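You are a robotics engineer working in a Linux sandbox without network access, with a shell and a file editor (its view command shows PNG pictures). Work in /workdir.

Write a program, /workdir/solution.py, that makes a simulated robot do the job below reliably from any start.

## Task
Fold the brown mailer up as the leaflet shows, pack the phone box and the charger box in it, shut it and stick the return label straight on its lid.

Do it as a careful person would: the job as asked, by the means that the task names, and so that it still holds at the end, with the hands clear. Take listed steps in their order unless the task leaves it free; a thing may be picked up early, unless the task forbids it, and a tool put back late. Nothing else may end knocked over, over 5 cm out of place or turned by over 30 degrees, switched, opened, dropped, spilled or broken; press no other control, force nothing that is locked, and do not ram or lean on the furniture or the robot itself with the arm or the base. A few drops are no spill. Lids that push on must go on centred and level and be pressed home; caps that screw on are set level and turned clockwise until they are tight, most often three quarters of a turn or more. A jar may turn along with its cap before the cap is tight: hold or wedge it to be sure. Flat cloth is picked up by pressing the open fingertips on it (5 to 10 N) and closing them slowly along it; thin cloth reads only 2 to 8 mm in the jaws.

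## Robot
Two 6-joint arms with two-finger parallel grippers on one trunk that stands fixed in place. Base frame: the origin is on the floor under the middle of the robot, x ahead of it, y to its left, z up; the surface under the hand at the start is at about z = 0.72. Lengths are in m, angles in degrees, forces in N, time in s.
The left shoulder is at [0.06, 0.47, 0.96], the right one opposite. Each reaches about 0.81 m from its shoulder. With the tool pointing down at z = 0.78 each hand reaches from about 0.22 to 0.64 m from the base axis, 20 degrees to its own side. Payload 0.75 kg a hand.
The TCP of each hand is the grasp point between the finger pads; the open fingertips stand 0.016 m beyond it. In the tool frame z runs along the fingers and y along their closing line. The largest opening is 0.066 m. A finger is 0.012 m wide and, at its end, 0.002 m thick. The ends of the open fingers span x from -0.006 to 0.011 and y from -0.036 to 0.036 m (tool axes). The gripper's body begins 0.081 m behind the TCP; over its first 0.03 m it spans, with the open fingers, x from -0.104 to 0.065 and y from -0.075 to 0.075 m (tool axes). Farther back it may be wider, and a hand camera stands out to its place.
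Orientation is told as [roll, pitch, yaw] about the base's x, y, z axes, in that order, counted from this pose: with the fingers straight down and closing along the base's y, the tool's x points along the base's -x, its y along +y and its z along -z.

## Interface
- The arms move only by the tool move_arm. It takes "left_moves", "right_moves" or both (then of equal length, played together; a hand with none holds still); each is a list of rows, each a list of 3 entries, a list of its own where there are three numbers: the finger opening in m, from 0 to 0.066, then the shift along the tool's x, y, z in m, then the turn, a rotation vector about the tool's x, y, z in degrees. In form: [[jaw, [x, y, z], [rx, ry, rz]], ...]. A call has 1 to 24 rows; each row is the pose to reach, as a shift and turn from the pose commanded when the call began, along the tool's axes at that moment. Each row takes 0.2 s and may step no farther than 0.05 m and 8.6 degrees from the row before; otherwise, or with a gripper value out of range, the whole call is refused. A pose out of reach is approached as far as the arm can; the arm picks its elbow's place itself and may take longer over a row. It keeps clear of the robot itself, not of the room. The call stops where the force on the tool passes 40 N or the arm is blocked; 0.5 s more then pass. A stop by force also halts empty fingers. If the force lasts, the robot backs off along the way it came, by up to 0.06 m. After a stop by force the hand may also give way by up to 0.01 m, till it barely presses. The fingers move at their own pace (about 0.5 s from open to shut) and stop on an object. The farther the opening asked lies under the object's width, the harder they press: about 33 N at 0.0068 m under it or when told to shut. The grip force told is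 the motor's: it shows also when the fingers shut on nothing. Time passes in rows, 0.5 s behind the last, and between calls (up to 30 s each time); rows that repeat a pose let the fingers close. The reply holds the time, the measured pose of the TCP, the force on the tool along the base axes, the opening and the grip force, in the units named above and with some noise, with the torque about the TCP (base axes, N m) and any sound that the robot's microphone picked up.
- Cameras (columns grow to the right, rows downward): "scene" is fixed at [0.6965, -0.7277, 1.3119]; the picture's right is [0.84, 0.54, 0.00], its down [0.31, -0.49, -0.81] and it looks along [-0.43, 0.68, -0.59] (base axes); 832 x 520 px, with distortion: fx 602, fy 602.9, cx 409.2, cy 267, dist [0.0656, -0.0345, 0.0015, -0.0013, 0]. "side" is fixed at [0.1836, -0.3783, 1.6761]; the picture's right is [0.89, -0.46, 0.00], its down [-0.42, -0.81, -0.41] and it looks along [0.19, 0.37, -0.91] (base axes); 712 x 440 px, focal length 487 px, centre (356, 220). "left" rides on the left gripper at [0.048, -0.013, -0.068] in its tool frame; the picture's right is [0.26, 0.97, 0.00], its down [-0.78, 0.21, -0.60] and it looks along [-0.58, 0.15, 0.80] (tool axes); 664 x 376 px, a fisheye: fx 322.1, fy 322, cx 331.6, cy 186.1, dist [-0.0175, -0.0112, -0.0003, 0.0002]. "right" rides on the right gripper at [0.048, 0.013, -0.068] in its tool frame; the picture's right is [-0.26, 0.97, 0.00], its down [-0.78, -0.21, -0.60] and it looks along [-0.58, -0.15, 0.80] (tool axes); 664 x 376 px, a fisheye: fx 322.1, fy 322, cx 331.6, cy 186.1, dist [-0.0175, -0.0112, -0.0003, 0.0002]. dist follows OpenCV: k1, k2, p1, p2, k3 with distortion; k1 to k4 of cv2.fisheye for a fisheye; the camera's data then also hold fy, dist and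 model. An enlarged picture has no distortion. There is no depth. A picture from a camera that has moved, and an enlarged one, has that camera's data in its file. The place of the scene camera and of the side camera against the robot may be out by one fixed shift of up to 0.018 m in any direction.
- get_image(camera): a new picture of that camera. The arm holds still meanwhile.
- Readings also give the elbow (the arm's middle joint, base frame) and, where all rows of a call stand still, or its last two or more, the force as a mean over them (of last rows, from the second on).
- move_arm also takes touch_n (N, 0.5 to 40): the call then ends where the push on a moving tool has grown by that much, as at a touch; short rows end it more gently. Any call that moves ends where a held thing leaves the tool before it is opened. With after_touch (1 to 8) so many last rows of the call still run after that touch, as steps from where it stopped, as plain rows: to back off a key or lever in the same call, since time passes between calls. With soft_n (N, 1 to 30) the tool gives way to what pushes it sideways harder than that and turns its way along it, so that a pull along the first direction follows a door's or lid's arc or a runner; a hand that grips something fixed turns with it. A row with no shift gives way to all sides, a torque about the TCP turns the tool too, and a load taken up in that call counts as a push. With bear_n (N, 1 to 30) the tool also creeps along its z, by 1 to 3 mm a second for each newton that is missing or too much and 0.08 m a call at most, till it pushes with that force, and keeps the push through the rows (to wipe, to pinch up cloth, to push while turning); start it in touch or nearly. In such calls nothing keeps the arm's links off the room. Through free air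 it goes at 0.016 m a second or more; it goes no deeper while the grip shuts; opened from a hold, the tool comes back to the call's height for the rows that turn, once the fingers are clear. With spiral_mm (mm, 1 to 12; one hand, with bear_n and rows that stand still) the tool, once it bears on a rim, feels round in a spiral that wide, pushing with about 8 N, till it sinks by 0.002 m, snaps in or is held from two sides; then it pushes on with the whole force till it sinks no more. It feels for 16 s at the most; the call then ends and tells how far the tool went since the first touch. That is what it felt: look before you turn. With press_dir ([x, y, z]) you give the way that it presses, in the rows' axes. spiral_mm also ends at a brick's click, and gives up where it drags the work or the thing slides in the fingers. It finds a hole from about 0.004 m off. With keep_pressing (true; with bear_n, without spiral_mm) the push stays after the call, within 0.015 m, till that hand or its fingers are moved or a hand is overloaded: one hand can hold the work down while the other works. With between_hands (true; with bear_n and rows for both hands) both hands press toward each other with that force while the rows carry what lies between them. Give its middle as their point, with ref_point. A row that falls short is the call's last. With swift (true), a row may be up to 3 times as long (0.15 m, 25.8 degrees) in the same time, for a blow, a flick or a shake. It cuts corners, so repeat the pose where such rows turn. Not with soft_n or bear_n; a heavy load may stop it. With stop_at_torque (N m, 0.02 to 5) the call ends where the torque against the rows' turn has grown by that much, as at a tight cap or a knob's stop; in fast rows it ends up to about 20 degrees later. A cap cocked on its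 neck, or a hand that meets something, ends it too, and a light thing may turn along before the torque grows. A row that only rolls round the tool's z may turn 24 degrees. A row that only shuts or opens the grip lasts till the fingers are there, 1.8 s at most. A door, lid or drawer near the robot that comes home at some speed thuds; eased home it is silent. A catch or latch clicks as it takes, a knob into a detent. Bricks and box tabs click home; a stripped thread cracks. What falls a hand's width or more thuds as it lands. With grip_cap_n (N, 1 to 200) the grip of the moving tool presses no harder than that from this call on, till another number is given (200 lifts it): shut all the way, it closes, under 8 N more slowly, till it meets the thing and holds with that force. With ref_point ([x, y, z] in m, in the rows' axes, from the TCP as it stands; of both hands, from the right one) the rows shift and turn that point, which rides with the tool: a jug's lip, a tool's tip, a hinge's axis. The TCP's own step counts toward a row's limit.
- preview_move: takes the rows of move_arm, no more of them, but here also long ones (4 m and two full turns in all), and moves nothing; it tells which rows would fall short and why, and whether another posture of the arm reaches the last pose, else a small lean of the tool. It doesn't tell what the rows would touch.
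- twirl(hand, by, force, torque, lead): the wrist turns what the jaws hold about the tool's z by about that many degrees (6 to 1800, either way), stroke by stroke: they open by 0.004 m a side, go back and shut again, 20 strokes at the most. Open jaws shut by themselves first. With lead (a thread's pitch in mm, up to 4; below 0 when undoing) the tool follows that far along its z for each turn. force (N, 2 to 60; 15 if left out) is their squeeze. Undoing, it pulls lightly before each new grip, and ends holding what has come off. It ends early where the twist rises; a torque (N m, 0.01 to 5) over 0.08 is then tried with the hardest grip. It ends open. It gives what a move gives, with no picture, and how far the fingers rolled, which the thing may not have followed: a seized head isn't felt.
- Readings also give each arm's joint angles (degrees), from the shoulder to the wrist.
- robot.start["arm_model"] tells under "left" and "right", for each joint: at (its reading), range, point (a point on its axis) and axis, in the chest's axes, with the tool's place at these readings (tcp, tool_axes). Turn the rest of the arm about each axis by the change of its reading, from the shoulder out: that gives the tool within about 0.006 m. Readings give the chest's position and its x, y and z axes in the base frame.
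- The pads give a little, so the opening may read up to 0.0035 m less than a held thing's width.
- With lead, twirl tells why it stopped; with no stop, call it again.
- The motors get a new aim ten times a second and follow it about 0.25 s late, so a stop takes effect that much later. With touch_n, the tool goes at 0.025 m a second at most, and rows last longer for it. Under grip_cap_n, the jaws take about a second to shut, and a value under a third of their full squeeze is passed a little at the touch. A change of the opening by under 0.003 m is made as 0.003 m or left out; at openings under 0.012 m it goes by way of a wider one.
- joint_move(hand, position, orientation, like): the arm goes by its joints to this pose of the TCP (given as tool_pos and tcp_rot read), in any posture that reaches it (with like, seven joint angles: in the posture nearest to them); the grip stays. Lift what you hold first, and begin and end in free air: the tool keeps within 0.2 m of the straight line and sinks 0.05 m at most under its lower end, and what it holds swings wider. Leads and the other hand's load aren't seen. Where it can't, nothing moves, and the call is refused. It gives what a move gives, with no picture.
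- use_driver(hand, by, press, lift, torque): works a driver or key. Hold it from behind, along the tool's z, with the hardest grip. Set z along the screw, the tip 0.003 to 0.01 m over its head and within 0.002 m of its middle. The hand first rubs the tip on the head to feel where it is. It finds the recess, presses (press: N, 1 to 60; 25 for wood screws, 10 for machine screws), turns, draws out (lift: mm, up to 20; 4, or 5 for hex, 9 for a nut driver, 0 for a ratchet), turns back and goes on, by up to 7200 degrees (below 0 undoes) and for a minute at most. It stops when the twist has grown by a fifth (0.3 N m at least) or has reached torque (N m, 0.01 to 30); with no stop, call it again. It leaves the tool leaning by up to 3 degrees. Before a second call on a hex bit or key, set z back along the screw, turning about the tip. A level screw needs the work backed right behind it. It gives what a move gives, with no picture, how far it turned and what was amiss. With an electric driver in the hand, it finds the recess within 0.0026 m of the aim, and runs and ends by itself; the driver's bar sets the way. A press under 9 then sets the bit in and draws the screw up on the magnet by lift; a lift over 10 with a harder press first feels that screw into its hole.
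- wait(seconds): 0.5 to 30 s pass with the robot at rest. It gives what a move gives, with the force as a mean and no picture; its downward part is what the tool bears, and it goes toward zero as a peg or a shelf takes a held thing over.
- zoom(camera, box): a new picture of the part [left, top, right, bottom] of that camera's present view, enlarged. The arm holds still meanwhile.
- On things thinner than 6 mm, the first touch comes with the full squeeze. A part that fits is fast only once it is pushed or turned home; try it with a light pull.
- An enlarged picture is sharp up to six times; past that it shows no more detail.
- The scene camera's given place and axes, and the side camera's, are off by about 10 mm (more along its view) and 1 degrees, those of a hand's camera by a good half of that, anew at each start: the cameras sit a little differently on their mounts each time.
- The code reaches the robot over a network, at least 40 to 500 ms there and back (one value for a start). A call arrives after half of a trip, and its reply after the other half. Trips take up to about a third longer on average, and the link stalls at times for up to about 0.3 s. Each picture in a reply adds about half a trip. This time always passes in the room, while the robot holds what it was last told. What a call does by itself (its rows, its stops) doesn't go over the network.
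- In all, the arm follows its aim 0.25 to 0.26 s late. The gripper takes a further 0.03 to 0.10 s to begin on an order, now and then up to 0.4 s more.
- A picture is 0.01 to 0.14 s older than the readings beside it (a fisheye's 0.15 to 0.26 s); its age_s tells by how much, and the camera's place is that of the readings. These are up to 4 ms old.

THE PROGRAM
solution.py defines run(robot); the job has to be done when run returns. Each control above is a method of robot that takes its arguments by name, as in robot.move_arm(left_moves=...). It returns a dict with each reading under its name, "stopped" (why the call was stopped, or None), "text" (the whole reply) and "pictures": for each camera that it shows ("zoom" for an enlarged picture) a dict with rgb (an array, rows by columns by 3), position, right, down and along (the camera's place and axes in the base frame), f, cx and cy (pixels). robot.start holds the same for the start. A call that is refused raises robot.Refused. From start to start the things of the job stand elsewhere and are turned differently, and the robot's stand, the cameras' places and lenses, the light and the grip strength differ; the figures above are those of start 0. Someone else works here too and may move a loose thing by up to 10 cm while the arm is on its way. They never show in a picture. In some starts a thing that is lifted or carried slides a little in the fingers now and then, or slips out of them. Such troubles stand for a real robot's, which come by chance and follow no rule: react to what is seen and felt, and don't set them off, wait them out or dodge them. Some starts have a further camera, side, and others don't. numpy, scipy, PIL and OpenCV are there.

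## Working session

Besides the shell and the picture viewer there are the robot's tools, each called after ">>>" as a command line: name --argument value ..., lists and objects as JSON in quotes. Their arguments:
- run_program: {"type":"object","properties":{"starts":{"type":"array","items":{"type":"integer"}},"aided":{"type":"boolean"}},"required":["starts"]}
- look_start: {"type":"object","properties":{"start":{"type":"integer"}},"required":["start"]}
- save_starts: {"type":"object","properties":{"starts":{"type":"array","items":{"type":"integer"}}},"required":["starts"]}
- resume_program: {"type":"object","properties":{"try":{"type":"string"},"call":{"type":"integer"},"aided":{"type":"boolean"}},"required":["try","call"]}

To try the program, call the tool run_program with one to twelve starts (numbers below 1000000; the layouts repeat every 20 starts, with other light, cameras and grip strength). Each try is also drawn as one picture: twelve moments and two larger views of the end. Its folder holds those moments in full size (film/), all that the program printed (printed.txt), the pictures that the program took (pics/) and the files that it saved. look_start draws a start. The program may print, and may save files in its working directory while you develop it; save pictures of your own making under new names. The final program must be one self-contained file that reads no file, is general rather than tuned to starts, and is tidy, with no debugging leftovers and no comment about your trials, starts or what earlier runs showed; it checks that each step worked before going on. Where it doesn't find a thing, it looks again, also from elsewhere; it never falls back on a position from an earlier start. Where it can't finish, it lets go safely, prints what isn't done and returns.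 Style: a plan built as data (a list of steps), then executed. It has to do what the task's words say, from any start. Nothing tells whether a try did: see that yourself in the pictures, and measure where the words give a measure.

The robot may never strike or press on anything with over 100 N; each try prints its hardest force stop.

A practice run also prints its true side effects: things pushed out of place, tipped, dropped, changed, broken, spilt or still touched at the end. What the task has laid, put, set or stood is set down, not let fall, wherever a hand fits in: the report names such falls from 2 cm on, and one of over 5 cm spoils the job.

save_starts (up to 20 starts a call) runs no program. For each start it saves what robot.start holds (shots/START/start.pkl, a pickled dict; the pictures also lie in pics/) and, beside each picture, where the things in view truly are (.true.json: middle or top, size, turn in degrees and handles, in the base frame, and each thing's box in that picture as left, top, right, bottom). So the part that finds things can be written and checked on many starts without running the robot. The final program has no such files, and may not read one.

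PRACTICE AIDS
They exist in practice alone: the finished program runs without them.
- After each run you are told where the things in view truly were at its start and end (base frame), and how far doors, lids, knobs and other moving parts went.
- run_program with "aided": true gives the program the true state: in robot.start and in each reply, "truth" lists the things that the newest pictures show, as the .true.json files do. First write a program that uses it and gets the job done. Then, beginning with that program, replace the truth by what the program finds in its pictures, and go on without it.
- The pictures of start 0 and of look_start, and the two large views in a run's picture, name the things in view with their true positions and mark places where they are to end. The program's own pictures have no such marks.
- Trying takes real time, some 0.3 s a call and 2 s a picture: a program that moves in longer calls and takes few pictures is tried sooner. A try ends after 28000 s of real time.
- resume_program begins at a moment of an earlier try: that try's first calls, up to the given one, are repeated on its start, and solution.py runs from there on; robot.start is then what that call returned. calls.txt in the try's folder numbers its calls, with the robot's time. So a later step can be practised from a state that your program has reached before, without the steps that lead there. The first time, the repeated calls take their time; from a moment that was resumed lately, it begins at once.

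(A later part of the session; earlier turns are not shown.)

```bash
cd /workdir/src; cat a_math.py b_arms.py
```

```text
"""Fold the brown mailer, pack both boxes in it, shut it and stick the return label on.

The job is a list of steps (PLAN). A step is carried out by strokes, which are lists of hand
moves in the mailer's frame, and is checked with the hand cameras before the next one begins.
Lengths are in metres in the base frame and in millimetres in the mailer's frame, where u runs
from the front wall to the lid, v to the left and z up.
"""
import re
from collections import namedtuple
from itertools import product

import cv2
import numpy as np
from scipy.optimize import least_squares
from scipy.spatial import cKDTree

TABLE = 0.72
SIDES = {'left': 1, 'right': -1}
UP = np.array([0., 0., 1.])
DOWN = np.diag([-1., 1., -1.])              # the tool pointing down, closing along y
TIP = np.array([0.0025, 0., 0.016])         # the fingertips in the tool frame
norm, rad, deg = np.linalg.norm, np.radians, np.degrees


class Trouble(Exception):
    """Something went wrong that another attempt may mend."""


# ---------------------------------------------------------------- geometry

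def unit(v):
    return np.asarray(v, float) / norm(v)


def rot(vector):
    return cv2.Rodrigues(np.asarray(vector, float))[0]


def rotvec(R):
    w = np.array([R[2, 1] - R[1, 2], R[0, 2] - R[2, 0], R[1, 0] - R[0, 1]]) / 2
    s, c = norm(w), (np.trace(R) - 1) / 2
    if s < 1e-6 and c < 0:
        return cv2.Rodrigues(np.ascontiguousarray(R))[0].ravel()
    return w * (np.arctan2(s, c) / s if s > 1e-9 else 1)


def rx(a):
    c, s = np.cos(a), np.sin(a)
    return np.array([[1, 0, 0], [0, c, -s], [0, s, c]])


def ry(a):
    c, s = np.cos(a), np.sin(a)
    return np.array([[c, 0, s], [0, 1, 0], [-s, 0, c]])


def rz(a):
    c, s = np.cos(a), np.sin(a)
    return np.array([[c, -s, 0], [s, c, 0], [0, 0, 1]])


def pose(p, R=np.eye(3)):
    T = np.eye(4)
    T[:3, :3], T[:3, 3] = R, p
    return T


def inv(T):
    return pose(-T[:3, :3].T @ T[:3, 3], T[:3, :3].T)


def apply(T, points):
    return np.asarray(points) @ T[:3, :3].T + T[:3, 3]


def twist(x):
    return pose(x[:3], rot(x[3:6]))


def blend(A, B, t):
    turn = rotvec(A[:3, :3].T @ B[:3, :3])
    return pose(A[:3, 3] + t * (B[:3, 3] - A[:3, 3]), A[:3, :3] @ rot(t * turn))


def apart(A, B):
    """Distance and angle (degrees) between two poses."""
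    return norm(A[:3, 3] - B[:3, 3]), deg(norm(rotvec(A[:3, :3].T @ B[:3, :3])))


def planar(x, y, yaw, z=TABLE):
    return pose([x, y, z], rz(yaw))


def xy_yaw(T):
    return np.array([T[0, 3], T[1, 3], np.arctan2(T[1, 0] - T[0, 1], T[0, 0] + T[1, 1])])


def askew(A, B):
    """The angle (degrees) by which one oblong lies turned from another."""
    return (deg(xy_yaw(inv(B) @ A)[2]) + 90) % 180 - 90


def at_tip(p, R, offset=TIP):
    """The tool pose that puts the fingertips at p."""
    return pose(np.asarray(p) - R @ offset, R)


def lean(u=0, v=0, spin=0):
    """A hand leaning toward +v, then toward +u. At spin 0 it closes along v, camera toward -u."""
    return ry(rad(u)) @ rx(-rad(v)) @ rz(rad(spin)) @ DOWN


def tool(wrist, closing):
    """A hand whose wrist lies in one direction and whose fingers close along the other."""
    z = -unit(wrist)
    y = unit(closing - z * (z @ closing))
    return np.c_[np.cross(y, z), y, z]


# ---------------------------------------------------------------- arm kinematics

LIMITS = rad([[-175, 175], [-104, 70], [2, 178], [-175, 175], [-105, 126], [-175, 175]])
UPPER_ARM, FOREARM, WRIST = np.array([0.0596, 0, 0.3]), 0.3, 0.1997
STIFFNESS = np.array([60., 245., 220., 12., 37., 12.])      # N m per radian
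FRICTION = rad([0.25, 0.67, 0.45, 0.15, 0.12, 0.3])         # how far each joint trails its aim


def shoulder(side):
    return np.array([0.06, 0.47 * side, 0.96])


def links(side, q):
    """The tool pose, and a point and the axis of each joint."""
    S, R1 = shoulder(side), rz(-side * q[0])
    R2 = R1 @ ry(q[1])
    R3 = R2 @ ry(q[2])
    R4 = R3 @ rz(-side * q[3])
    R = R4 @ ry(q[4]) @ rz(-side * q[5])
    elbow = S + R2 @ UPPER_ARM
    wrist = elbow + R3[:, 2] * FOREARM
    axes = [-side * UP, R1[:, 1], R1[:, 1], -side * R3[:, 2], R4[:, 1], -side * R[:, 2]]
    points = [S, S, elbow, wrist, wrist, wrist]
    return pose(wrist + R[:, 2] * WRIST, R), np.array(points), np.array(axes)


def fk(side, q):
    return links(side, q)[0]


def jacobian(side, q, offset):
    T, points, axes = links(side, q)
    return np.cross(axes, apply(T, offset) - points).T


def gravity(side, q):
    """The torque of the arm's weight on each joint."""
    T, P, A = links(side, q)
    centres = np.array([(P[1] + P[2]) / 2, (P[2] + P[4]) / 2, apply(T, [0, 0, -0.11])])
    mass = np.array([[1, 1, 1]] * 2 + [[0, 1, 1]] + [[0, 0, 1]] * 3) * [0.8, 0.9, 0.9]
    arm = centres[None] - P[:, None]
    return -9.81 * (mass * (arm[..., 1] * A[:, :1] - arm[..., 0] * A[:, 1:2])).sum(1)


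def sag(side, q):
    return rad([0, 0.14, 0.14, 0, 0.1, 0]) * gravity(side, q)


def postures(side, T):
    """Joint angles for a pose, with the wrist bent the usual way and flipped."""
    d = T[:3, 3] - T[:3, 2] * WRIST - shoulder(side)
    azimuth, upper = np.arctan2(d[1], d[0]), norm(UPPER_ARM)
    crook = np.arctan2(UPPER_ARM[0], UPPER_ARM[2])
    bend = np.arccos(np.clip((d @ d - upper ** 2 - FOREARM ** 2) / (2 * upper * FOREARM), -1, 1))
    lift = (np.arctan2(np.hypot(d[0], d[1]), d[2]) - crook
            - np.arctan2(FOREARM * np.sin(bend), upper + FOREARM * np.cos(bend)))
    M = (rz(azimuth) @ ry(lift + bend + crook)).T @ T[:3, :3]
    return [np.array([-side * azimuth, lift, bend + crook,
                      -side * np.arctan2(s * M[1, 2], s * M[0, 2]),
                      s * np.arccos(np.clip(M[2, 2], -1, 1)),
                      -side * np.arctan2(s * M[2, 1], -s * M[2, 0])]) for s in (1, -1)]


def ik(side, T, near):
    """The joint angles for a pose that lie nearest to the given ones."""
    both = postures(side, T)
    for q in both:
        q[[3, 5]] += 2 * np.pi * np.round((near - q)[[3, 5]] / (2 * np.pi))
    return min(both, key=lambda q: norm(q - near))


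def leeway(q):
    """Degrees left before a joint's limit, the stretched elbow or the straight wrist."""
    gaps = deg(np.minimum(q - LIMITS[:, 0], LIMITS[:, 1] - q)) + [0, 0, 0, 7, 0, 5]
    return min(gaps.min(), deg(q[2]) - 22, deg(abs(q[4])) - 5)


# ---------------------------------------------------------------- cameras

def camera_pose(camera):
    u, _, v = np.linalg.svd(np.array([camera['right'], camera['down'], camera['along']]).T)
    return pose(camera['position'], u @ v)


def project(camera, T, points):
    """Pixels of base-frame points, with the camera at pose T."""
    d, k = (np.asarray(points) - T[:3, 3]) @ T[:3, :3], camera.get('dist')
    if camera.get('model') == 'fisheye':
        r = np.hypot(d[..., 0], d[..., 1]) + 1e-12
        t = np.minimum(np.arctan2(r, d[..., 2]), 1.6)
        gain = t * np.polyval([*k[3::-1], 1], t * t) / r
        x, y = d[..., 0] * gain, d[..., 1] * gain
    else:
        x, y = (d[..., i] / np.maximum(d[..., 2], 1e-4) for i in (0, 1))
        if k is not None:
            r2 = np.minimum(x * x + y * y, 1.5)
            gain = np.polyval([k[4], k[1], k[0], 1], r2)
            x, y = (x * gain + 2 * k[2] * x * y + k[3] * (r2 + 2 * x * x),
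                    y * gain + k[2] * (r2 + 2 * y * y) + 2 * k[3] * x * y)
    return np.stack([x * camera['f'] + camera['cx'], y * camera.get('fy', camera['f']) + camera['cy']], -1)


def sample(image, pixels):
    x, y = (np.float32(pixels[..., i]) for i in (0, 1))
    return cv2.remap(image, x, y, cv2.INTER_LINEAR, borderMode=cv2.BORDER_REPLICATE)


# ---------------------------------------------------------------- driving the arms

Aim = namedtuple('Aim', 'pose jaw push')
Row = namedtuple('Row', 'command aim q')
RAISED = rad([20, -15, 125])                # shoulder and elbow angles at which the wrist can turn any way


class Arm:
    """One arm: its readings, its calibration and what it was last told."""

    def __init__(self, name):
        self.name, self.side = name, SIDES[name]
        self.calibration = np.zeros(21)     # camera mount, joint offsets, give under weight, shoulder mount
        self.trailing, self.trim, self.rise, self.contact = np.zeros(6), np.zeros(6), 0, TIP
        self.read = self.q = self.width = self.grip = self.row = None

    def update(self, reply):
        roll, pitch, yaw = rad(reply[self.name + '_tcp_rot'])
        self.read = pose(reply[self.name + '_tool_pos'], rz(yaw) @ ry(pitch) @ rx(roll) @ DOWN)
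        self.q = rad(reply[self.name + '_joint angles'])[[0, 1, 3, 4, 5, 6]]
        self.width, self.grip = reply[self.name + '_gripper_width'], reply[self.name + '_grasp_force']

    def error(self, q, calibration=None):
        """What takes a pose as read to the true pose."""
        c = self.calibration if calibration is None else calibration
        offsets, mount = c[6:12].copy(), pose(shoulder(self.side))
        offsets[[1, 2, 4]] += c[12:15] * gravity(self.side, q)[[1, 2, 4]]
        return mount @ twist(c[15:]) @ inv(mount) @ fk(self.side, q + offsets) @ inv(fk(self.side, q))

    def pose(self):
        return self.error(self.q) @ self.read

    def miss(self):
        """From the fingertips to where they are meant to be."""
        return apply(self.row.aim.pose, self.contact) - apply(self.pose(), self.contact)

    def relax(self):
        self.trim, self.rise = np.zeros(6), 0

    def nudge(self):
        """Lean each joint's command a little harder against its friction, toward the aim."""
        miss = self.row.q - ik(self.side, self.read, self.q)
        miss = np.clip(miss, -0.015, 0.015) * (np.abs(miss) > rad(0.06))
        trailing = np.where(miss * self.trailing < 0, 0.5 * np.sign(miss), self.trailing) + 0.9 * miss / FRICTION
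        self.trailing = np.clip(trailing, -1, 1)
        self.trim = self.trim + (trailing - self.trailing) * FRICTION

    def stay(self, jaw):
        """Take the command to be the one that keeps the arm where it is."""
        borne = fk(self.side, self.q - 0.8 * sag(self.side, self.q)) @ inv(fk(self.side, self.q))
        self.row = Row(borne @ self.read, Aim(self.pose(), jaw, np.zeros(3)), self.q)

    def solve(self, T, near):
        """Joint angles for a true pose. At a limit of the wrist, the fingertips still get there."""
        q = ik(self.side, T, near)
        for _ in range(2):
            target = inv(self.error(q)) @ T
            q = ik(self.side, target, q)
        allowed = np.clip(q, LIMITS[:, 0] + 0.02, LIMITS[:, 1] - 0.02)
        if np.abs(allowed - q)[3:].max() > rad(15) or q[1] > LIMITS[1, 1] + rad(6) or q[2] < rad(12):
            raise Trouble(f'a pose is out of the {self.name} arm\'s reach')
        if (allowed != q)[3:].any():
            q[3:] = allowed[3:]
            for _ in range(3):
                miss = apply(target, self.contact) - apply(fk(self.side, q), self.contact)
                q[:3] += np.linalg.solve(jacobian(self.side, q, self.contact)[:, :3], miss)
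        return q

    def plan(self, aim, before):
        """The row for an aim, allowing for the joints' sag, friction and give."""
        q = self.solve(aim.pose, before)
        self.trailing = np.clip(self.trailing + (q - before) / rad(0.15), -1, 1)
        give = jacobian(self.side, q, self.contact).T @ aim.push / STIFFNESS
        return Row(fk(self.side, q - sag(self.side, q) + FRICTION * self.trailing + self.trim + give), aim, q)


def between(a, b, t):
    return Aim(blend(a.pose, b.pose, t), a.jaw + t * (b.jaw - a.jaw), a.push + t * (b.push - a.push))


class Driver:
    """Moves the arms through true poses."""

    def __init__(self, robot):
        self.robot, self.clicks = robot, 0
        self.arms = {side: Arm(name) for name, side in SIDES.items()}
        self.take(robot.wait(seconds=0.5))
        for arm in self.arms.values():
            arm.stay(arm.width)

    def take(self, reply):
        for arm in self.arms.values():
            arm.update(reply)
        self.clicks += str(reply.get('heard')).count('click')
        return reply

    def move(self, ways, step=30, turn=7, hold=0, **options):
        """Lead each arm through its list of aims, by at most step mm and turn degrees a row."""
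        rows = {arm: [arm.row] for arm in ways}
        for aims in zip(*ways.values()):
            legs = [(arm, rows[arm][-1].aim, aim) for arm, aim in zip(ways, aims)]
            count = int(np.ceil(max(max(*np.divide(apart(a.pose, b.pose), (step / 1e3, turn)),
                                        norm(b.push - a.push) / 4, 1) for _, a, b in legs) - 1e-6))
            for arm, a, b in legs:
                for t in np.arange(1, count + 1) / count:
                    rows[arm].append(arm.plan(between(a, b, t), rows[arm][-1].q))
        queue = list(zip(*rows.values()))[1:]
        self.play(list(ways), queue + queue[-1:] * hold, options)

    def play(self, arms, queue, options):
        for _ in range(len(queue) + 4):
            queue = self.send(arms, queue, options)
            if not queue:
                return
        raise Trouble('an arm is kept from its way')

    def send(self, arms, queue, options):
        """Play one call's worth of rows and return those that are left.

        The rows go on after a grip has slid off, or after a jolt to the hand that holds the work down.
        """
        i, last = 0, [arm.row for arm in arms]
        while i < min(len(queue), 24):
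            if any(max(np.divide(apart(a.command, b.command), (0.049, 8.4))) > 1 for a, b in zip(last, queue[i])):
                queue.insert(i, [b._replace(command=blend(a.command, b.command, 0.5)) for a, b in zip(last, queue[i])])
            else:
                i, last = i + 1, queue[i]
        moves = {}
        for k, arm in enumerate(arms):
            steps = [(rows[k].aim.jaw, inv(arm.row.command) @ rows[k].command) for rows in queue[:i]]
            moves[arm.name + '_moves'] = [[float(np.clip(jaw, 0, 0.066)), T[:3, 3].tolist(),
                                           deg(rotvec(T[:3, :3])).tolist()] for jaw, T in steps]
        reply = self.take(self.robot.move_arm(**moves, **options))
        stopped = str(reply['stopped'] or '')
        short = re.findall(r'(\w+) hand out of reach.*?row (\d+).*?short by ([\d.]+)', reply['text'])
        i = min(map(int, [i, *re.findall(r'row (\d+)', stopped)[:1], *(row for _, row, _ in short)]))
        for arm, row in zip(arms, queue[i - 1]):
            arm.row = row
            for _, _, distance in (entry for entry in short if entry[0] == arm.name):
                arm.stay(row.aim.jaw)
                if float(distance) > 0.03:
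                    raise Trouble(f'the {arm.name} arm falls short')
        if not stopped:
            return queue[i:]
        holders = [(arm, arm.row.aim) for arm in self.arms.values() if arm not in arms and arm.row.aim.push.any()]
        self.halt()
        for arm, aim in holders:
            self.move({arm: [aim._replace(push=0.85 * aim.push)]})
        if 'held thing' in stopped or any(arm.name in stopped for arm, _ in holders):
            return queue[i - 1:]
        raise Trouble(stopped)

    def halt(self):
        """After a stop both arms stand where they are."""
        for arm in self.arms.values():
            arm.stay(arm.row.aim.jaw)

    @staticmethod
    def attempt(action, *arguments, **options):
        """Tell whether an action ran to its end."""
        try:
            action(*arguments, **options)
        except Trouble:
            return False
        return True

    def settle(self, arms):
        """Trim the commands until the fingertips are where they are meant to be."""
        for _ in range(6):
            off = [arm for arm in arms if norm(arm.miss()) > 0.0012]
            if not off:
                return
            for arm in off:
                arm.nudge()
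            self.move({arm: [arm.row.aim] for arm in off}, hold=1)

    def swing(self, arm, aim, flip=False):
        """Go to an aim by the joints, with the wrist bent the usual way or flipped; if need be, by a detour."""
        arm.relax()
        if abs(aim.jaw - arm.row.aim.jaw) > 0.002:
            self.move({arm: [arm.row.aim._replace(jaw=aim.jaw)]})
        if self.by_joints(arm, aim, flip):
            return
        aside = pose([0, 0.08 * arm.side, 0.07])
        self.move({arm: [arm.row.aim._replace(pose=aside @ arm.row.aim.pose)]})
        near = aim._replace(pose=aside @ aim.pose)
        if not self.by_joints(arm, near, flip):
            self.detour(arm, near, flip)
        self.move({arm: [aim]})

    def detour(self, arm, aim, flip):
        """Go to an aim by way of a raised posture, in which the wrist is rolled and then bent over."""
        start, goal = arm.q, arm.solve(aim.pose, postures(arm.side, aim.pose)[flip])
        raised = [np.r_[RAISED, rolled[3], rad(31) * np.sign(bent[4]), rolled[5]]
                  for rolled, bent in ((start, start), (goal, start), (goal, goal))]
        path = [q for a, b in zip([start] + raised, raised + [goal])
                for q in np.linspace(a, b, int(np.abs(b - a).max() / rad(7)) + 2)[1:]]
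        self.play([arm], [[Row(fk(arm.side, q), aim._replace(pose=arm.error(q) @ fk(arm.side, q)), q)] for q in path], {})

    def by_joints(self, arm, aim, flip):
        row = arm.plan(aim, postures(arm.side, aim.pose)[flip])
        trailing, M = np.sign(row.q - arm.q), row.command[:3, :3] @ DOWN
        angles = [np.arctan2(M[2, 1], M[2, 2]), -np.arcsin(M[2, 0]), np.arctan2(M[1, 0], M[0, 0])]
        try:
            reply = self.take(self.robot.joint_move(
                hand=arm.name, position=row.command[:3, 3].tolist(), orientation=deg(angles).tolist(),
                like=np.insert(deg(row.q), 2, 0).tolist()))
        except self.robot.Refused:
            return False
        arm.row, arm.trailing = row, trailing
        if reply['stopped']:
            self.halt()
            if 'held thing' not in reply['stopped']:
                raise Trouble(reply['stopped'])
        return not reply['stopped']

    def wait(self, seconds):
        self.take(self.robot.wait(seconds=seconds))

    def photos(self, *arms):
        """Views of these hands' cameras, once the arms have come to rest."""
        self.wait(0.6)
        return [View(self.robot.get_image(camera=arm.name)['pictures'][arm.name], arm) for arm in arms]

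    # The verbs of a stroke.

    def perform(self, stroke, side, frame, goal=None):
        """Play a stroke in a frame. A tow takes that frame to the goal."""
        for who, verb, ways, options in stroke:
            arms = [self.arms[w * side] for w in who]
            if verb == 'tow':
                frame = self.tow(arms, frame, goal, **options)
            else:
                getattr(self, 'do_' + verb)(arms, frame, *ways, **options)

    @staticmethod
    def aim(arm, frame, way):
        arm.contact = way.offset(arm.side)
        push = frame[:3, :3] @ np.multiply(way.push, (1, arm.side, 1))
        return Aim(pose(arm.rise * UP) @ frame @ way.pose(arm.side), way.grip / 1e3, push)

    def tow(self, arms, start, goal, squeeze=0, drag=0, slip=0, **options):
        """Carry the hands along with a frame, pressing toward each other or against a drag. Returns where it ends."""
        ways, rest = {}, {}
        shifts = [blend(start, goal, t) @ inv(start) for t in np.linspace(0, 1 + slip, 7)]
        for arm, other in zip(arms, arms[::-1]):
            aim, tip = arm.row.aim, apply(arm.row.aim.pose, TIP)
            gap, travel = (apply(other.row.aim.pose, TIP) - tip) * (1, 1, 0), apply(shifts[1], tip) - tip
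            push = aim.push + squeeze * gap / (norm(gap) + 1e-9) + drag * travel / (norm(travel) + 0.001)
            ways[arm] = [Aim(D @ aim.pose, aim.jaw, D[:3, :3] @ push) for D in shifts]
            rest[arm] = [ways[arm][-1]._replace(push=aim.push)]
        self.move(ways, hold=1, **options)
        self.move(rest, hold=1)
        return shifts[-1] @ start

    def do_go(self, arms, frame, *ways, **options):
        self.move({arm: [self.aim(arm, frame, way) for way in ways] for arm in arms}, **options)

    def do_turn(self, arms, frame, way, flip):
        for arm in arms:
            self.swing(arm, self.aim(arm, frame, way), flip)

    def do_settle(self, arms, _):
        self.settle(arms)

    def do_relax(self, arms, _):
        for arm in arms:
            arm.relax()

    def do_ground(self, arms, _):
        """Count heights from the surface that the fingertips now bear on."""
        for arm in arms:
            arm.rise = np.clip(arm.rise - arm.miss()[2], -0.004, 0.004)

    def do_dwell(self, _, __, seconds):
        self.wait(seconds)

    def do_feel(self, arms, _, least, most):
        for arm in arms:
            if not least <= arm.width * 1e3 <= most:
                raise Trouble(f'the {arm.name} hand does not hold what it should')

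    def do_arrive(self, arms, _, within):
        for arm in arms:
            if norm(arm.miss()) * 1e3 > within:
                raise Trouble(f'something is in the {arm.name} hand\'s way')

    def do_if(self, arms, frame, test, then):
        if test(self, arms[0]):
            self.perform(then, arms[0].side, frame)

    def do_pinch(self, arms, frame, first, *ways):
        self.do_go(arms, frame, first.but(grip=first.jaw - 5, push=first.push), hold=3, grip_cap_n=7)
        extra = np.clip(arms[0].width * 1e3 - first.jaw, -5, 5)
        ways = [way.but(jaw=way.jaw + extra, grip=way.jaw + extra - 5, push=way.push) for way in ways]
        self.do_go(arms, frame, *ways, turn=8, hold=1)
        self.do_go(arms, frame, ways[-1].but((0, 0, 2)), hold=1)
```

```bash
cd /workdir/src; cat c_model.py e_calib.py; sed -n 1,330p f_strokes.py
```

```text
# ---------------------------------------------------------------- the mailer

CARD = 2.8
Panel = namedtuple('Panel', 'parent hinge axis outline')


def cut_blank():
    """The panels of the flat blank, each after its parent."""
    def whole(half):
        return half + [(u, -v) for u, v in half[::-1]]

    notch = [(-104.2, 1), (-105.5, 5.5), (-109.2, 9.3), (-114.7, 11.2)]
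    tuck = [(225.1, 82.5), (255.5, 82.5), (264.2, 80.9), (271.3, 76), (276.1, 69.1), (277.9, 61)]
    ear = [(59.6, 94.9), (112.9, 94.9), (111, 121.9), (97.1, 146.5), (63.7, 146.5), (59.6, 142.7)]
    wing = [(117.8, 87.2), (218.6, 87.2), (200.7, 136.7), (164.2, 136.7), (153, 130.4),
            (138.5, 120.4), (128.1, 110.5), (122, 102.3), (118.6, 94.6)]
    outer = [(56.5, 98.2), (57.8, 104), (57.8, 157.3)]
    top = [(53.6, 157.3), (53.4, 164.1)]
    inner = [(53.4, 164.1), (50.5, 220.2), (41, 220.2), (38.2, 222.9), (20.7, 222.9), (18.2, 220.2)]
    outer, top, inner = (p + [(-u, v) for u, v in p[::-1]] for p in (outer, top, inner))
    panels = {'base': (None, (0, 0), (0, 0), whole([(-56.5, 98.2), (56.5, 98.2)])),
              'front': ('base', (-56.5, 0), (0, 1), whole(notch + [(-114.7, 94.9), (-56.5, 94.9)])),
              'back': ('base', (56.5, 0), (0, -1), whole([(56.5, 94.9), (115.3, 94.9)])),
              'lid': ('back', (115.3, 0), (0, -1), whole([(115.3, 87.2), (225.1, 87.2)])),
              'tuck': ('lid', (225.1, 0), (0, -1), whole(tuck))}
    for tag, side in (('L', 1), ('R', -1)):
        for name, parent, hinge, outline in (
                ('front_ear', 'front', 94.9, [(-u, v) for u, v in ear]),
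                ('back_ear', 'back', 94.9, ear), ('wing', 'lid', 87.2, wing),
                ('outer', 'base', 98.2, outer), ('top', 'outer' + tag, 157.3, top),
                ('inner', 'top' + tag, 164.1, inner)):
            panels[name + tag] = (parent, (0, side * hinge), (side, 0), np.multiply(outline, (1, side)))
    return {name: Panel(parent, np.r_[hinge, 0.], np.r_[axis, 0.], np.array(outline, float))
            for name, (parent, hinge, axis, outline) in panels.items()}


PANELS = cut_blank()
SLOTS = [np.array([(17.6, 89.2), (41.4, 89.2), (41.4, 93.7), (17.6, 93.7)]) * (a, b)
         for a in (1, -1) for b in (1, -1)]


def fold(angles):
    """For each panel, the pose that takes the flat blank's mid-plane to the mailer's frame."""
    frames = {'base': pose([0, 0, CARD / 2])}
    for name, panel in PANELS.items():
        if panel.parent:
            R = rot(panel.axis * rad(angles.get(name, 0.)))
            frames[name] = frames[panel.parent] @ pose(panel.hinge - R @ panel.hinge, R)
    return frames


def along(outline, step, phase=0.5):
    """Points along a closed outline, and the outward normal at each."""
    points, normals = [], []
    turning = np.sign(cv2.contourArea(np.float32(outline), oriented=True))
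    for a, b in zip(outline, np.roll(outline, -1, 0)):
        count = max(1, round(norm(b - a) / step))
        points += [a + (b - a) * (i + phase) / count for i in range(count)]
        normals += [turning * unit(b - a)[::-1] * (1, -1)] * count
    return tuple(np.c_[p, np.zeros(len(p))] for p in (points, normals))


# ---------------------------------------------------------------- calibration on the flat blank

EXPECTED_ERROR = np.r_[[0.006] * 3, [0.012] * 6, 0.02, 0.02, 0.04, [0.002] * 3, [0.0015] * 3, [0.002] * 3]
# Fingertips, the azimuth that the hand points toward, its tilt and its roll.
SURVEY = (((0.34, 0.25, 0.89), -90, 0, 0), ((0.29, 0.05, 0.90), 0, 0, 0), ((0.33, 0.10, 0.85), -20, -12, -40),
          ((0.40, 0.13, 0.85), -70, 15, -70), ((0.33, 0.17, 0.85), -90, 0, 0), ((0.33, 0.08, 0.82), -90, 25, 25),
          ((0.32, 0.06, 0.83), -50, 30, 150), ((0.30, 0.06, 0.82), -30, 25, 20))


def survey_poses(side, y):
    for (x, out, z), azimuth, tilt, roll in SURVEY:
        R = rz(rad(azimuth * side)) @ ry(-rad(tilt)) @ DOWN @ rz(rad(roll * side))
        yield at_tip([x, out * side + y * (0.5 if y * side < 0 else 1), z], R)


def calibrate(arms, sightings, box):
    """Fit both arms' errors and the blank's pose to (view, camera pose on the blank) pairs.

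    Returns the blank's pose and the miss (m) that is left for each view.
    """
    def unpack(x):
        return pose(box[:3, 3] + x[:3], rz(x[3]) @ box[:3, :3]), {1: x[4:25], -1: x[25:]}

    def misses(x):
        at, calibration = unpack(x)
        errors = [inv(at @ seen) @ view.pose(calibration[view.arm.side]) for view, seen in sightings]
        return np.array([np.r_[apply(E, UP / 10) - UP / 10, 0.15 * rotvec(E[:3, :3])] for E in errors])

    scale = np.r_[[0.003] * 4, EXPECTED_ERROR, EXPECTED_ERROR]
    x = least_squares(lambda x: np.r_[misses(x).ravel() / 0.0004, x[2] / 0.003, x[4:] / scale[4:]],
                      np.zeros(len(scale)), loss='soft_l1', f_scale=2.5, x_scale=scale, max_nfev=15).x
    at, calibration = unpack(x)
    for side, arm in arms.items():
        arm.calibration = calibration[side]
    return at, np.abs(misses(x)).max(1)


# ---------------------------------------------------------------- strokes

class Way:
    """A waypoint of the left hand in the mailer's frame; the right hand takes its mirror image.

    The tip of one finger (1 or -1; 0 for the middle between them) lies at p when the fingers
    are jaw apart. grip is the opening asked for, and push the force that the tip is to exert.
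    """

    def __init__(self, p, R, jaw=0, finger=0, grip=None, push=(0, 0, 0)):
        self.p, self.R, self.jaw, self.finger = np.array(p, float), R, jaw, finger
        self.grip, self.push = jaw if grip is None else grip, push

    def but(self, shift=(0, 0, 0), back=0, jaw=None, **changes):
        """The same waypoint without its push, shifted, drawn back along the fingers or otherwise changed."""
        way = Way(self.p + shift - back * self.R[:, 2], self.R, self.jaw, self.finger, self.grip)
        if jaw is not None:
            way.jaw = way.grip = jaw
        vars(way).update(changes)
        return way

    def offset(self, side):
        return TIP + [0, side * self.finger * (self.jaw / 2 + 1) / 1e3, 0]

    def pose(self, side):
        M = np.diag([1., side, 1.])
        return at_tip(M @ self.p / 1e3, M @ self.R @ M, self.offset(side))


Move = namedtuple('Move', 'who verb ways options')
OWN, OTHER, BOTH = (1,), (-1,), (1, -1)
LOOKOUT = Way((0, 250, 170), lean(0, 0, 270), 66)
BYPASS = 245                                # a box in the hand passes the wings this far to the left
HOLD_FLAT = {'front': Way((35, 25, 2.8), lean(0, 25, 90), 50), 'back': Way((0, 207, 2.8), lean(0, 9, 90), 50)}
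HOLD_BASE = Way((-12, 27, 3.2), lean(-4, 24, 200))
HOLD_WALL = Way((-15, 92, 61.5), lean(0, 36), push=(0, -3, 0))      # inward as well, lest the mailer tip


def move(verb, *ways, who=OWN, **options):
    return [Move(who, verb, ways, options)]


def perch(way):
    """Where a hand turns to a waypoint's orientation, clear of everything."""
    return Way((-15, 195, 145), way.R, way.grip)


def reach(*ways, who=OWN, flip=False):
    return (move('turn', perch(ways[0]), who=who, flip=flip)
            + move('go', *ways, who=who, step=25, hold=1) + move('settle', who=who))


def leave(*ways, who=OWN):
    return move('go', *ways, perch(ways[-1]), who=who, step=30) + move('relax', who=who)


def touch(way, force, who=OWN):
    """Lower a fingertip onto a surface, and count heights from there."""
    return (move('go', way.but(), who=who, step=4) + move('go', way.but(push=(0, 0, -force)), who=who, hold=1)
            + move('ground', who=who))


def press(way, force, who=OWN):
    return (reach(way.but((0, 10, 95)), way.but((0, 0, 7)), who=who) + touch(way, min(force, 7), who)
            + move('go', way.but(push=way.push - force * UP), who=who, hold=1) + move('arrive', who=who, within=8))


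def skim(start, end, flip):
    """Feel for the table beside a raised flap, and slide a fingertip under the flap just clear of the table."""
    return (reach(start.but((0, 0, 64)), start.but((0, 0, 6)), flip=flip) + touch(start, 4)
            + move('go', start.but((0, 0, 4)), hold=1) + move('settle') + move('go', end.but((0, 0, 4)), step=5))


def release(way, who=OWN):
    return move('go', way.but(), way.but((0, 0, 12)), who=who, step=10) + leave(way.but((0, 10, 95)), who=who)


def held(stroke, hold, force):
    """A stroke during which the other hand holds the mailer down."""
    return stroke[:1] + press(hold, force, OTHER) + stroke[1:] + release(hold, OTHER)


def mirrored(stroke):
    return [step._replace(who=tuple(-w for w in step.who)) for step in stroke]


def on_panel(name, point, **angles):
    """A point of the flat blank, and its panel's axes, with the mailer folded to these angles."""
    frame = fold(angles)[name]
    return apply(frame, point), frame[:3, :3]


def tow_by_pressing(u, v, *slopes):
    """Slide the flat blank under the fingertips of both hands."""
    enter, part = [], []
    for who, slope in zip((OWN, OTHER), slopes):
        way = Way((u, v, CARD), lean(15, slope, 270))
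        enter += press(way, 11, who)
        part += release(way, who)
    return enter + move('tow', who=BOTH, drag=5, slip=0.12, step=5, turn=1.5) + part


def tow_by_wall(angle, slope):
    """Slide the mailer by its front wall."""
    p, R = on_panel('front', (-100, 45, 0), front=angle)[0], ry(rad(max(angle, 91)))
    free = Way(p, R @ tool((-np.cos(rad(slope)), np.sin(rad(slope)), 0), UP), 30)
    grip = free.but(jaw=0)
    return (reach(free.but(back=70), free.but(back=22)) + move('go', free, step=8, hold=1) + move('go', grip, hold=4)
            + move('feel', least=0.5, most=6) + move('go', grip.but((0, 0, 2))) + move('tow', step=7, turn=2)
            + move('settle') + move('go', free, hold=3) + leave(free.but(back=70)))


def tow_by_corners(slope):
    """Slide the folded mailer with the fingers of each hand astride one of two opposite corners."""
    enter, part = [], []
    for who, end in ((OWN, 1), (OTHER, -1)):
        outward = np.array([end, 1, 0]) / np.sqrt(2)
        astride = Way((58 * end, 99.5, 45) - 9 * outward, lean(0, slope, 270 - 45 * end), 34)
        free = astride.but(22 * outward)
        enter += reach(free.but((0, 25, 70)), free, who=who) + move('go', astride, who=who, step=5, hold=1)
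        part += move('go', free, who=who, step=8) + leave(free.but((0, 25, 70)), who=who)
    return enter + move('tow', who=BOTH, squeeze=6, step=5, turn=1.5) + part


def tow_options(angles):
    """The (stroke, side) options for towing the mailer as it is folded, the best one first."""
    if angles['lid'] > 30:
        return [(tow_by_corners(slope), side) for slope in (25, 35) for side in (1, -1)]
    if angles['front'] > 60:
        return [(tow_by_wall(angles['front'], slope), side) for slope in (8, 24) for side in (1, -1)]
    return [(tow_by_pressing(*point, *slopes), 1) for point in ((85, 120), (30, 125), (170, 110))
            for slopes in ((8, 8), (0, 22), (22, 0), (22, 22))]


def pinch_stroke(u, edge, top=30, spin=0):
    """One fingertip bears on the card while the other takes a flap by its edge and raises it."""
    finger = 1 if spin else -1
    ways = [Way((u, edge - 62, CARD), lean(0, -a, spin), 61 - 5 * (a / 50) ** 2, finger, push=(0, 0, -9))
            for a in (-2.4, 0, 3, 7, 12, 18, 24, 30, 36) if a <= top]
    end = ways[-1].but(jaw=66)
    return (press(ways[0].but(jaw=66), 9) + move('pinch', *ways)
            + move('go', end.but((0, 0, 12)), step=5, grip_cap_n=200) + leave(end.but((0, 15, 90))))


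# The wall's angle, its ear's bend, and how far the hand is turned toward the wall's top.
WALL_KEYS = {'front': ((45, 36, 26), (70, 20, 42), (90, 0, 47), (105, -7, 47), (120, -13, 47),
                       (135, -18, 47), (152, -26, 47), (164, -33, 47)),
             'back': ((45, 26, 24), (70, 12, 30), (90, 0, 30), (105, -5, 30), (120, -12, 30),
                      (135, -19, 30), (152, -28, 30))}


def ear_grip(wall, angle, bend, turn):
    sign = 1 if wall == 'back' else -1
    wrist = np.array([sign * np.sin(rad(turn)), np.cos(rad(turn)), 0])
    p, R = on_panel(wall + '_earL', np.array([sign * 86, 120, -2.4]) - 6 * wrist,
                    **{wall: angle, wall + '_earL': bend})
    return Way(p, R @ tool(wrist, -UP), 3, 1, grip=0, push=(0, 0, min(0, 90 - angle) / 15))


def take_flat_wall(wall, turn):
    """Slide a finger under a wall's raised ear, grip the ear and start the wall upward."""
    grip = ear_grip(wall, 0, 46, turn)
    out = unit(-grip.R[:, 2] * [1, 1, 0])
    under = [Way(grip.p * [1, 1, 0] + out * d + UP, grip.R, 66, 1) for d in (43, 5)]
    rising = ear_grip(wall, 20, 44 if wall == 'front' else 39, turn + (WALL_KEYS[wall][0][2] - turn) / 3)
    return (skim(*under, wall == 'back') + move('go', grip.but(grip=3), step=5) + move('go', grip, hold=3)
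            + move('feel', least=0.5, most=6),
            move('go', rising, *[ear_grip(wall, *key) for key in WALL_KEYS[wall][:2]], step=8, turn=5))


def take_standing_wall(wall, angle, bend):
    """Grip the ear of a wall that is part of the way up."""
    grip = ear_grip(wall, angle, bend, WALL_KEYS[wall][1][2])
    open_ = grip.but(jaw=36, finger=0)
    return (reach(open_.but(back=50), open_, flip=wall == 'back') + move('go', grip, hold=4)
            + move('feel', least=0.5, most=6), [])


def wall_stroke(wall, take, rise):
    """Take a wall by its ear, bend it well past upright and let the crease set."""
    over = [ear_grip(wall, *key) for key in WALL_KEYS[wall][2:]]
    free = over[0].but(jaw=30, finger=0)
    return held(take + rise + move('go', *over, step=8, turn=5, hold=2) + move('dwell', seconds=30)
                + move('go', *over[-2::-1], step=8, turn=6) + move('go', free, hold=2) + leave(free.but(back=50)),
                HOLD_FLAT[wall], 12)


# The sweeping fingertip (u, v, z) and the opening, on the way in and on the way out.
EAR_KEYS = {'back': (((60, 131, 26, 8), (41, 127, 29, 22), (28, 116, 33, 38), (22, 100, 37, 47), (23, 86, 33, 47),
                      (30, 74, 26, 35), (40, 66, 22, 24), (47, 65, 21, 16)),
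                     ((43, 65, 21, 16), (37, 66, 22, 21), (27, 74, 24, 29), (21, 84, 26, 32), (21, 94, 28, 46))),
            'front': (((62, 131, 22, 8), (41, 127, 26, 22), (28, 116, 31, 38), (22, 100, 36, 48), (23, 86, 33, 48),
                       (30, 74, 26, 33), (41, 67, 22, 18), (48, 65, 22, 11)),
                      ((41, 65, 22, 11), (34, 67, 22, 18), (26, 74, 24, 26), (21, 84, 26, 31), (21, 94, 28, 46)))}


def ear_stroke(wall, angle, bend):
    """One finger sweeps an ear round and squeezes it to its wall; the other backs the wall."""
    sign = 1 if wall == 'back' else -1
    corner = on_panel(wall + '_earL', (sign * 100, 146.5, 0), **{wall: angle, wall + '_earL': min(bend, 0)})[0]

    def way(u, v, z, jaw, slant=0.):
        wrist = (slant - 0.24, 0.8, 0.55) if wall == 'back' else (slant, 0.7, 0.7)
        return Way((sign * u, v, z), tool(wrist, np.array([1., 0, 0])), jaw, -sign)

    inward, outward = EAR_KEYS[wall]
    first = way(max(abs(corner[0]), 58) + 23, 134, 28, 4, 0.16)
    return (reach(first.but(back=50), first, flip=True)
            + move('go', way(*inward[0], 0.07), *[way(*key) for key in inward[1:]], step=10, hold=2)
            + move('go', *[way(*key) for key in outward], step=12) + leave(way(*outward[-1]).but(back=70)))


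def lift_stroke():
    """Slide a finger under a flat side and raise it."""
    R = lean(8, 45, 180)
    under = [Way((-28, v, 1), R, 50, -1) for v in (232, 207)]
    lift = [Way((-28, 98 + r * np.cos(rad(a)), r * np.sin(rad(a))), R, 50, -1)
            for a, r in ((15, 105), (35, 103), (55, 102), (75, 100), (95, 97), (108, 93))]
    return (skim(*under, True) + move('go', *lift, step=15, hold=1) + move('go', *lift[-2:2:-1], step=20)
            + leave(lift[3].but(back=50)))


# The rolling fingertip (v, z), the hand's lean, the opening, and the force outward and downward.
ROLL_KEYS = {'over': ((196, 76, 38, 16, 0, 0), (168, 74, 38, 16, 0, 0), (142, 82, 38, 16, 0, 0),
                      (118, 85, 38, 24, 0, 0), (100, 85, 38, 36, -1, 0), (88, 81, 36, 44, -3, 2),
                      (81, 72, 33, 42, -3, 5), (81, 63, 30, 33, -2, 8), (82, 57, 27, 27, -1, 10)),
             'ease': ((80, 61, 26, 30, 0, 2), (71, 59, 22, 38, 0, 1), (68, 53, 20, 42, 0, 3)),
             'again': ((138, 95, 42, 66, 0, 0), (88, 88, 45, 66, 0, 0), (66, 85, 45, 66, 0, 0), (53, 77, 40, 62, 0, 0),
                       (57, 61, 30, 50, 0, 2), (62, 50, 20, 42, 0, 3)),
             'down': ((67, 45, 15, 38, 0, 4), (67, 34, 10, 32, 0, 5), (71, 23, 3, 30, 1, 2), (80, 21, -2, 26, 3, -4))}


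def roll_stroke(creased=False):
    """Push a raised side upright, roll its inner wall over, and squeeze and draw it into the slots.

    If the inner wall hangs inward already, it is the outer finger that pushes the side upright.
    """
    def squeeze(slope, z, force, grip=0):
        return Way((-28, 90, z), lean(9, slope, 180), 8.4, 1, grip=grip, push=(0, 0, -force))

    def draw(grip):
        return (move('go', squeeze(-2, 18, grip - 1), hold=8, grip_cap_n=grip)
                + move('go', squeeze(-2, 18, 2), squeeze(-2, 18, 0, 14), hold=2))

    over, ease, again, down = ([Way((-28, v, z), lean(9, slope, 180), jaw, 1, push=(0, out, -force))
                                for v, z, slope, jaw, out, force in keys] for keys in ROLL_KEYS.values())
    first, *ways = again if creased else over
    stroke = reach(first.but((0, 10, 45)), first, flip=True) + move('go', *ways, step=7, turn=4, hold=2)
    if not creased:
        stroke += move('dwell', seconds=10) + move('go', *ease, step=5, hold=1)
    rocking = sum((move('go', squeeze(*key), turn=3, hold=2)
                   for key in ((-2, 24, -2, 24), (-2, 25, -3), (7, 25, -3), (1, 24, -2))), [])
    stroke += (move('go', *down, step=6, hold=1) + move('go', squeeze(1, 23, -4), step=4, hold=3)
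               + 3 * move('if', test=lambda drive, arm: arm.width > 0.0096, then=rocking) + draw(13))
    for grip in (19, 25, 25):
        anew = move('go', squeeze(-2, 29, 0, 14), hold=1) + move('go', squeeze(-2, 29, 0), hold=5, grip_cap_n=grip)
        stroke += move('if', test=lambda drive, arm: not drive.clicks, then=anew + draw(grip))
    free = Way((-28, 78, 19), lean(9, 0, 180), 36, 1)
    return (stroke + move('go', free, step=4, hold=2, grip_cap_n=200)
            + leave(free.but((0, 0, 75)), free.but((0, 40, 100), R=over[0].R)))


def seat_stroke(force=25):
    """Press on a rolled wall so that its tabs click home."""
    way = Way((-24, 89.5, 62), lean(-6, 3, 270))
    return press(way, force) + move('dwell', seconds=1) + release(way)


def pick_ways(R):
    """In a frame under a box's middle: where the hand's camera sees the box, and where the hand grips it."""
    return Way(18 * UP - R @ (-47, 0, 99), R, 66), Way((0, 0, 4 + 33 * abs(R[2, 1])), R, 66)


def holding(width):
    return move('feel', least=width - 6, most=width + 4)


def pick_stroke(R, width):
    """Grip a box that lies on the table, and lift it."""
    above, way = pick_ways(R)
    return (move('go', above, way.but((0, 0, 30)), step=20, hold=1) + move('settle') + move('go', way, step=8, hold=1)
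            + move('arrive', within=11) + move('settle') + move('go', way.but(grip=0), hold=4) + holding(width)
            + move('go', way.but((0, 0, 30), grip=0), above.but(grip=0), step=15, hold=1) + holding(width))


def slide_stroke(slope, shift):
    """Press on a box and slide it by a shift, in a frame under its middle."""
    start = Way((0, 0, 18), lean(slope))
    end, above = start.but(shift), (50 * np.sin(rad(slope)), 0, 120)
    return (move('turn', start.but(above), flip=False) + move('go', start.but((0, 0, 12)), step=15, hold=1)
            + move('settle') + move('go', start, start.but(push=(0, 0, -5)), step=4, hold=1)
            + move('go', end.but(push=(0, 0, -5)), step=6, hold=1)
            + move('go', end, end.but((0, 0, 12)), end.but(above), step=12) + move('relax'))


def return_stroke(R, beside):
    """Set the box in the hand back where it was taken from."""
    above, way = pick_ways(R)
    return (move('turn', beside.but(grip=0), flip=False) + move('go', above.but(grip=0), way.but((0, 0, 30), grip=0))
            + move('go', way.but((0, 0, 2), grip=0), step=6, hold=1) + move('go', way, hold=3)
            + move('go', way.but((0, 0, 30)), above, beside))


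def put_stroke(way):
    """Set the box in the hand down inside the mailer."""
    beside, above = (way.but(p=np.array(p, float)) for p in ((-30, BYPASS, 110), (-20, 0, 110)))
    opening = way.jaw + 6
    free = way.but(jaw=opening)
    return (move('turn', beside, flip=False) + holding(way.jaw) + move('go', above, way.but(back=65), step=15, hold=1)
            + move('arrive', within=14) + move('settle') + holding(way.jaw)
            + move('go', way.but(back=22), step=8, hold=1) + move('arrive', within=14) + move('settle')
            + move('go', way, step=3, hold=1) + move('go', free, hold=3) + move('go', free.but(back=60), step=10)
            + move('go', above.but(jaw=opening), beside.but(jaw=opening), step=30) + move('relax'))


# For each box: where it is put, gripped across its width or, turned by a quarter, across its length.
PUTS = {'phone': [Way((8, 0, 10), lean(-12, 0, 270), 58, grip=0)],
        'charger': [Way((0, 0, 27), lean(-11, 0, 270), 40, grip=0), Way((1, 0, 28), lean(-12, 0, 270), 56, grip=0)]}


def wing_grip(lid, wing, jaw=3, grip=0):
    p, R = on_panel('wingL', (195.3, 115.2, 0), back=88, lid=lid, wingL=wing)
    return Way(p, R @ tool((np.cos(rad(8)), np.sin(rad(8)), 0), -UP), jaw, grip=grip)


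def on_lid(lid, R, r=92, v=20):
    return Way(on_panel('lid', (115.3 + r, v, -2.5), back=91, lid=lid)[0], R)


def wing_stroke(lid=0, left=0, right=0):
```

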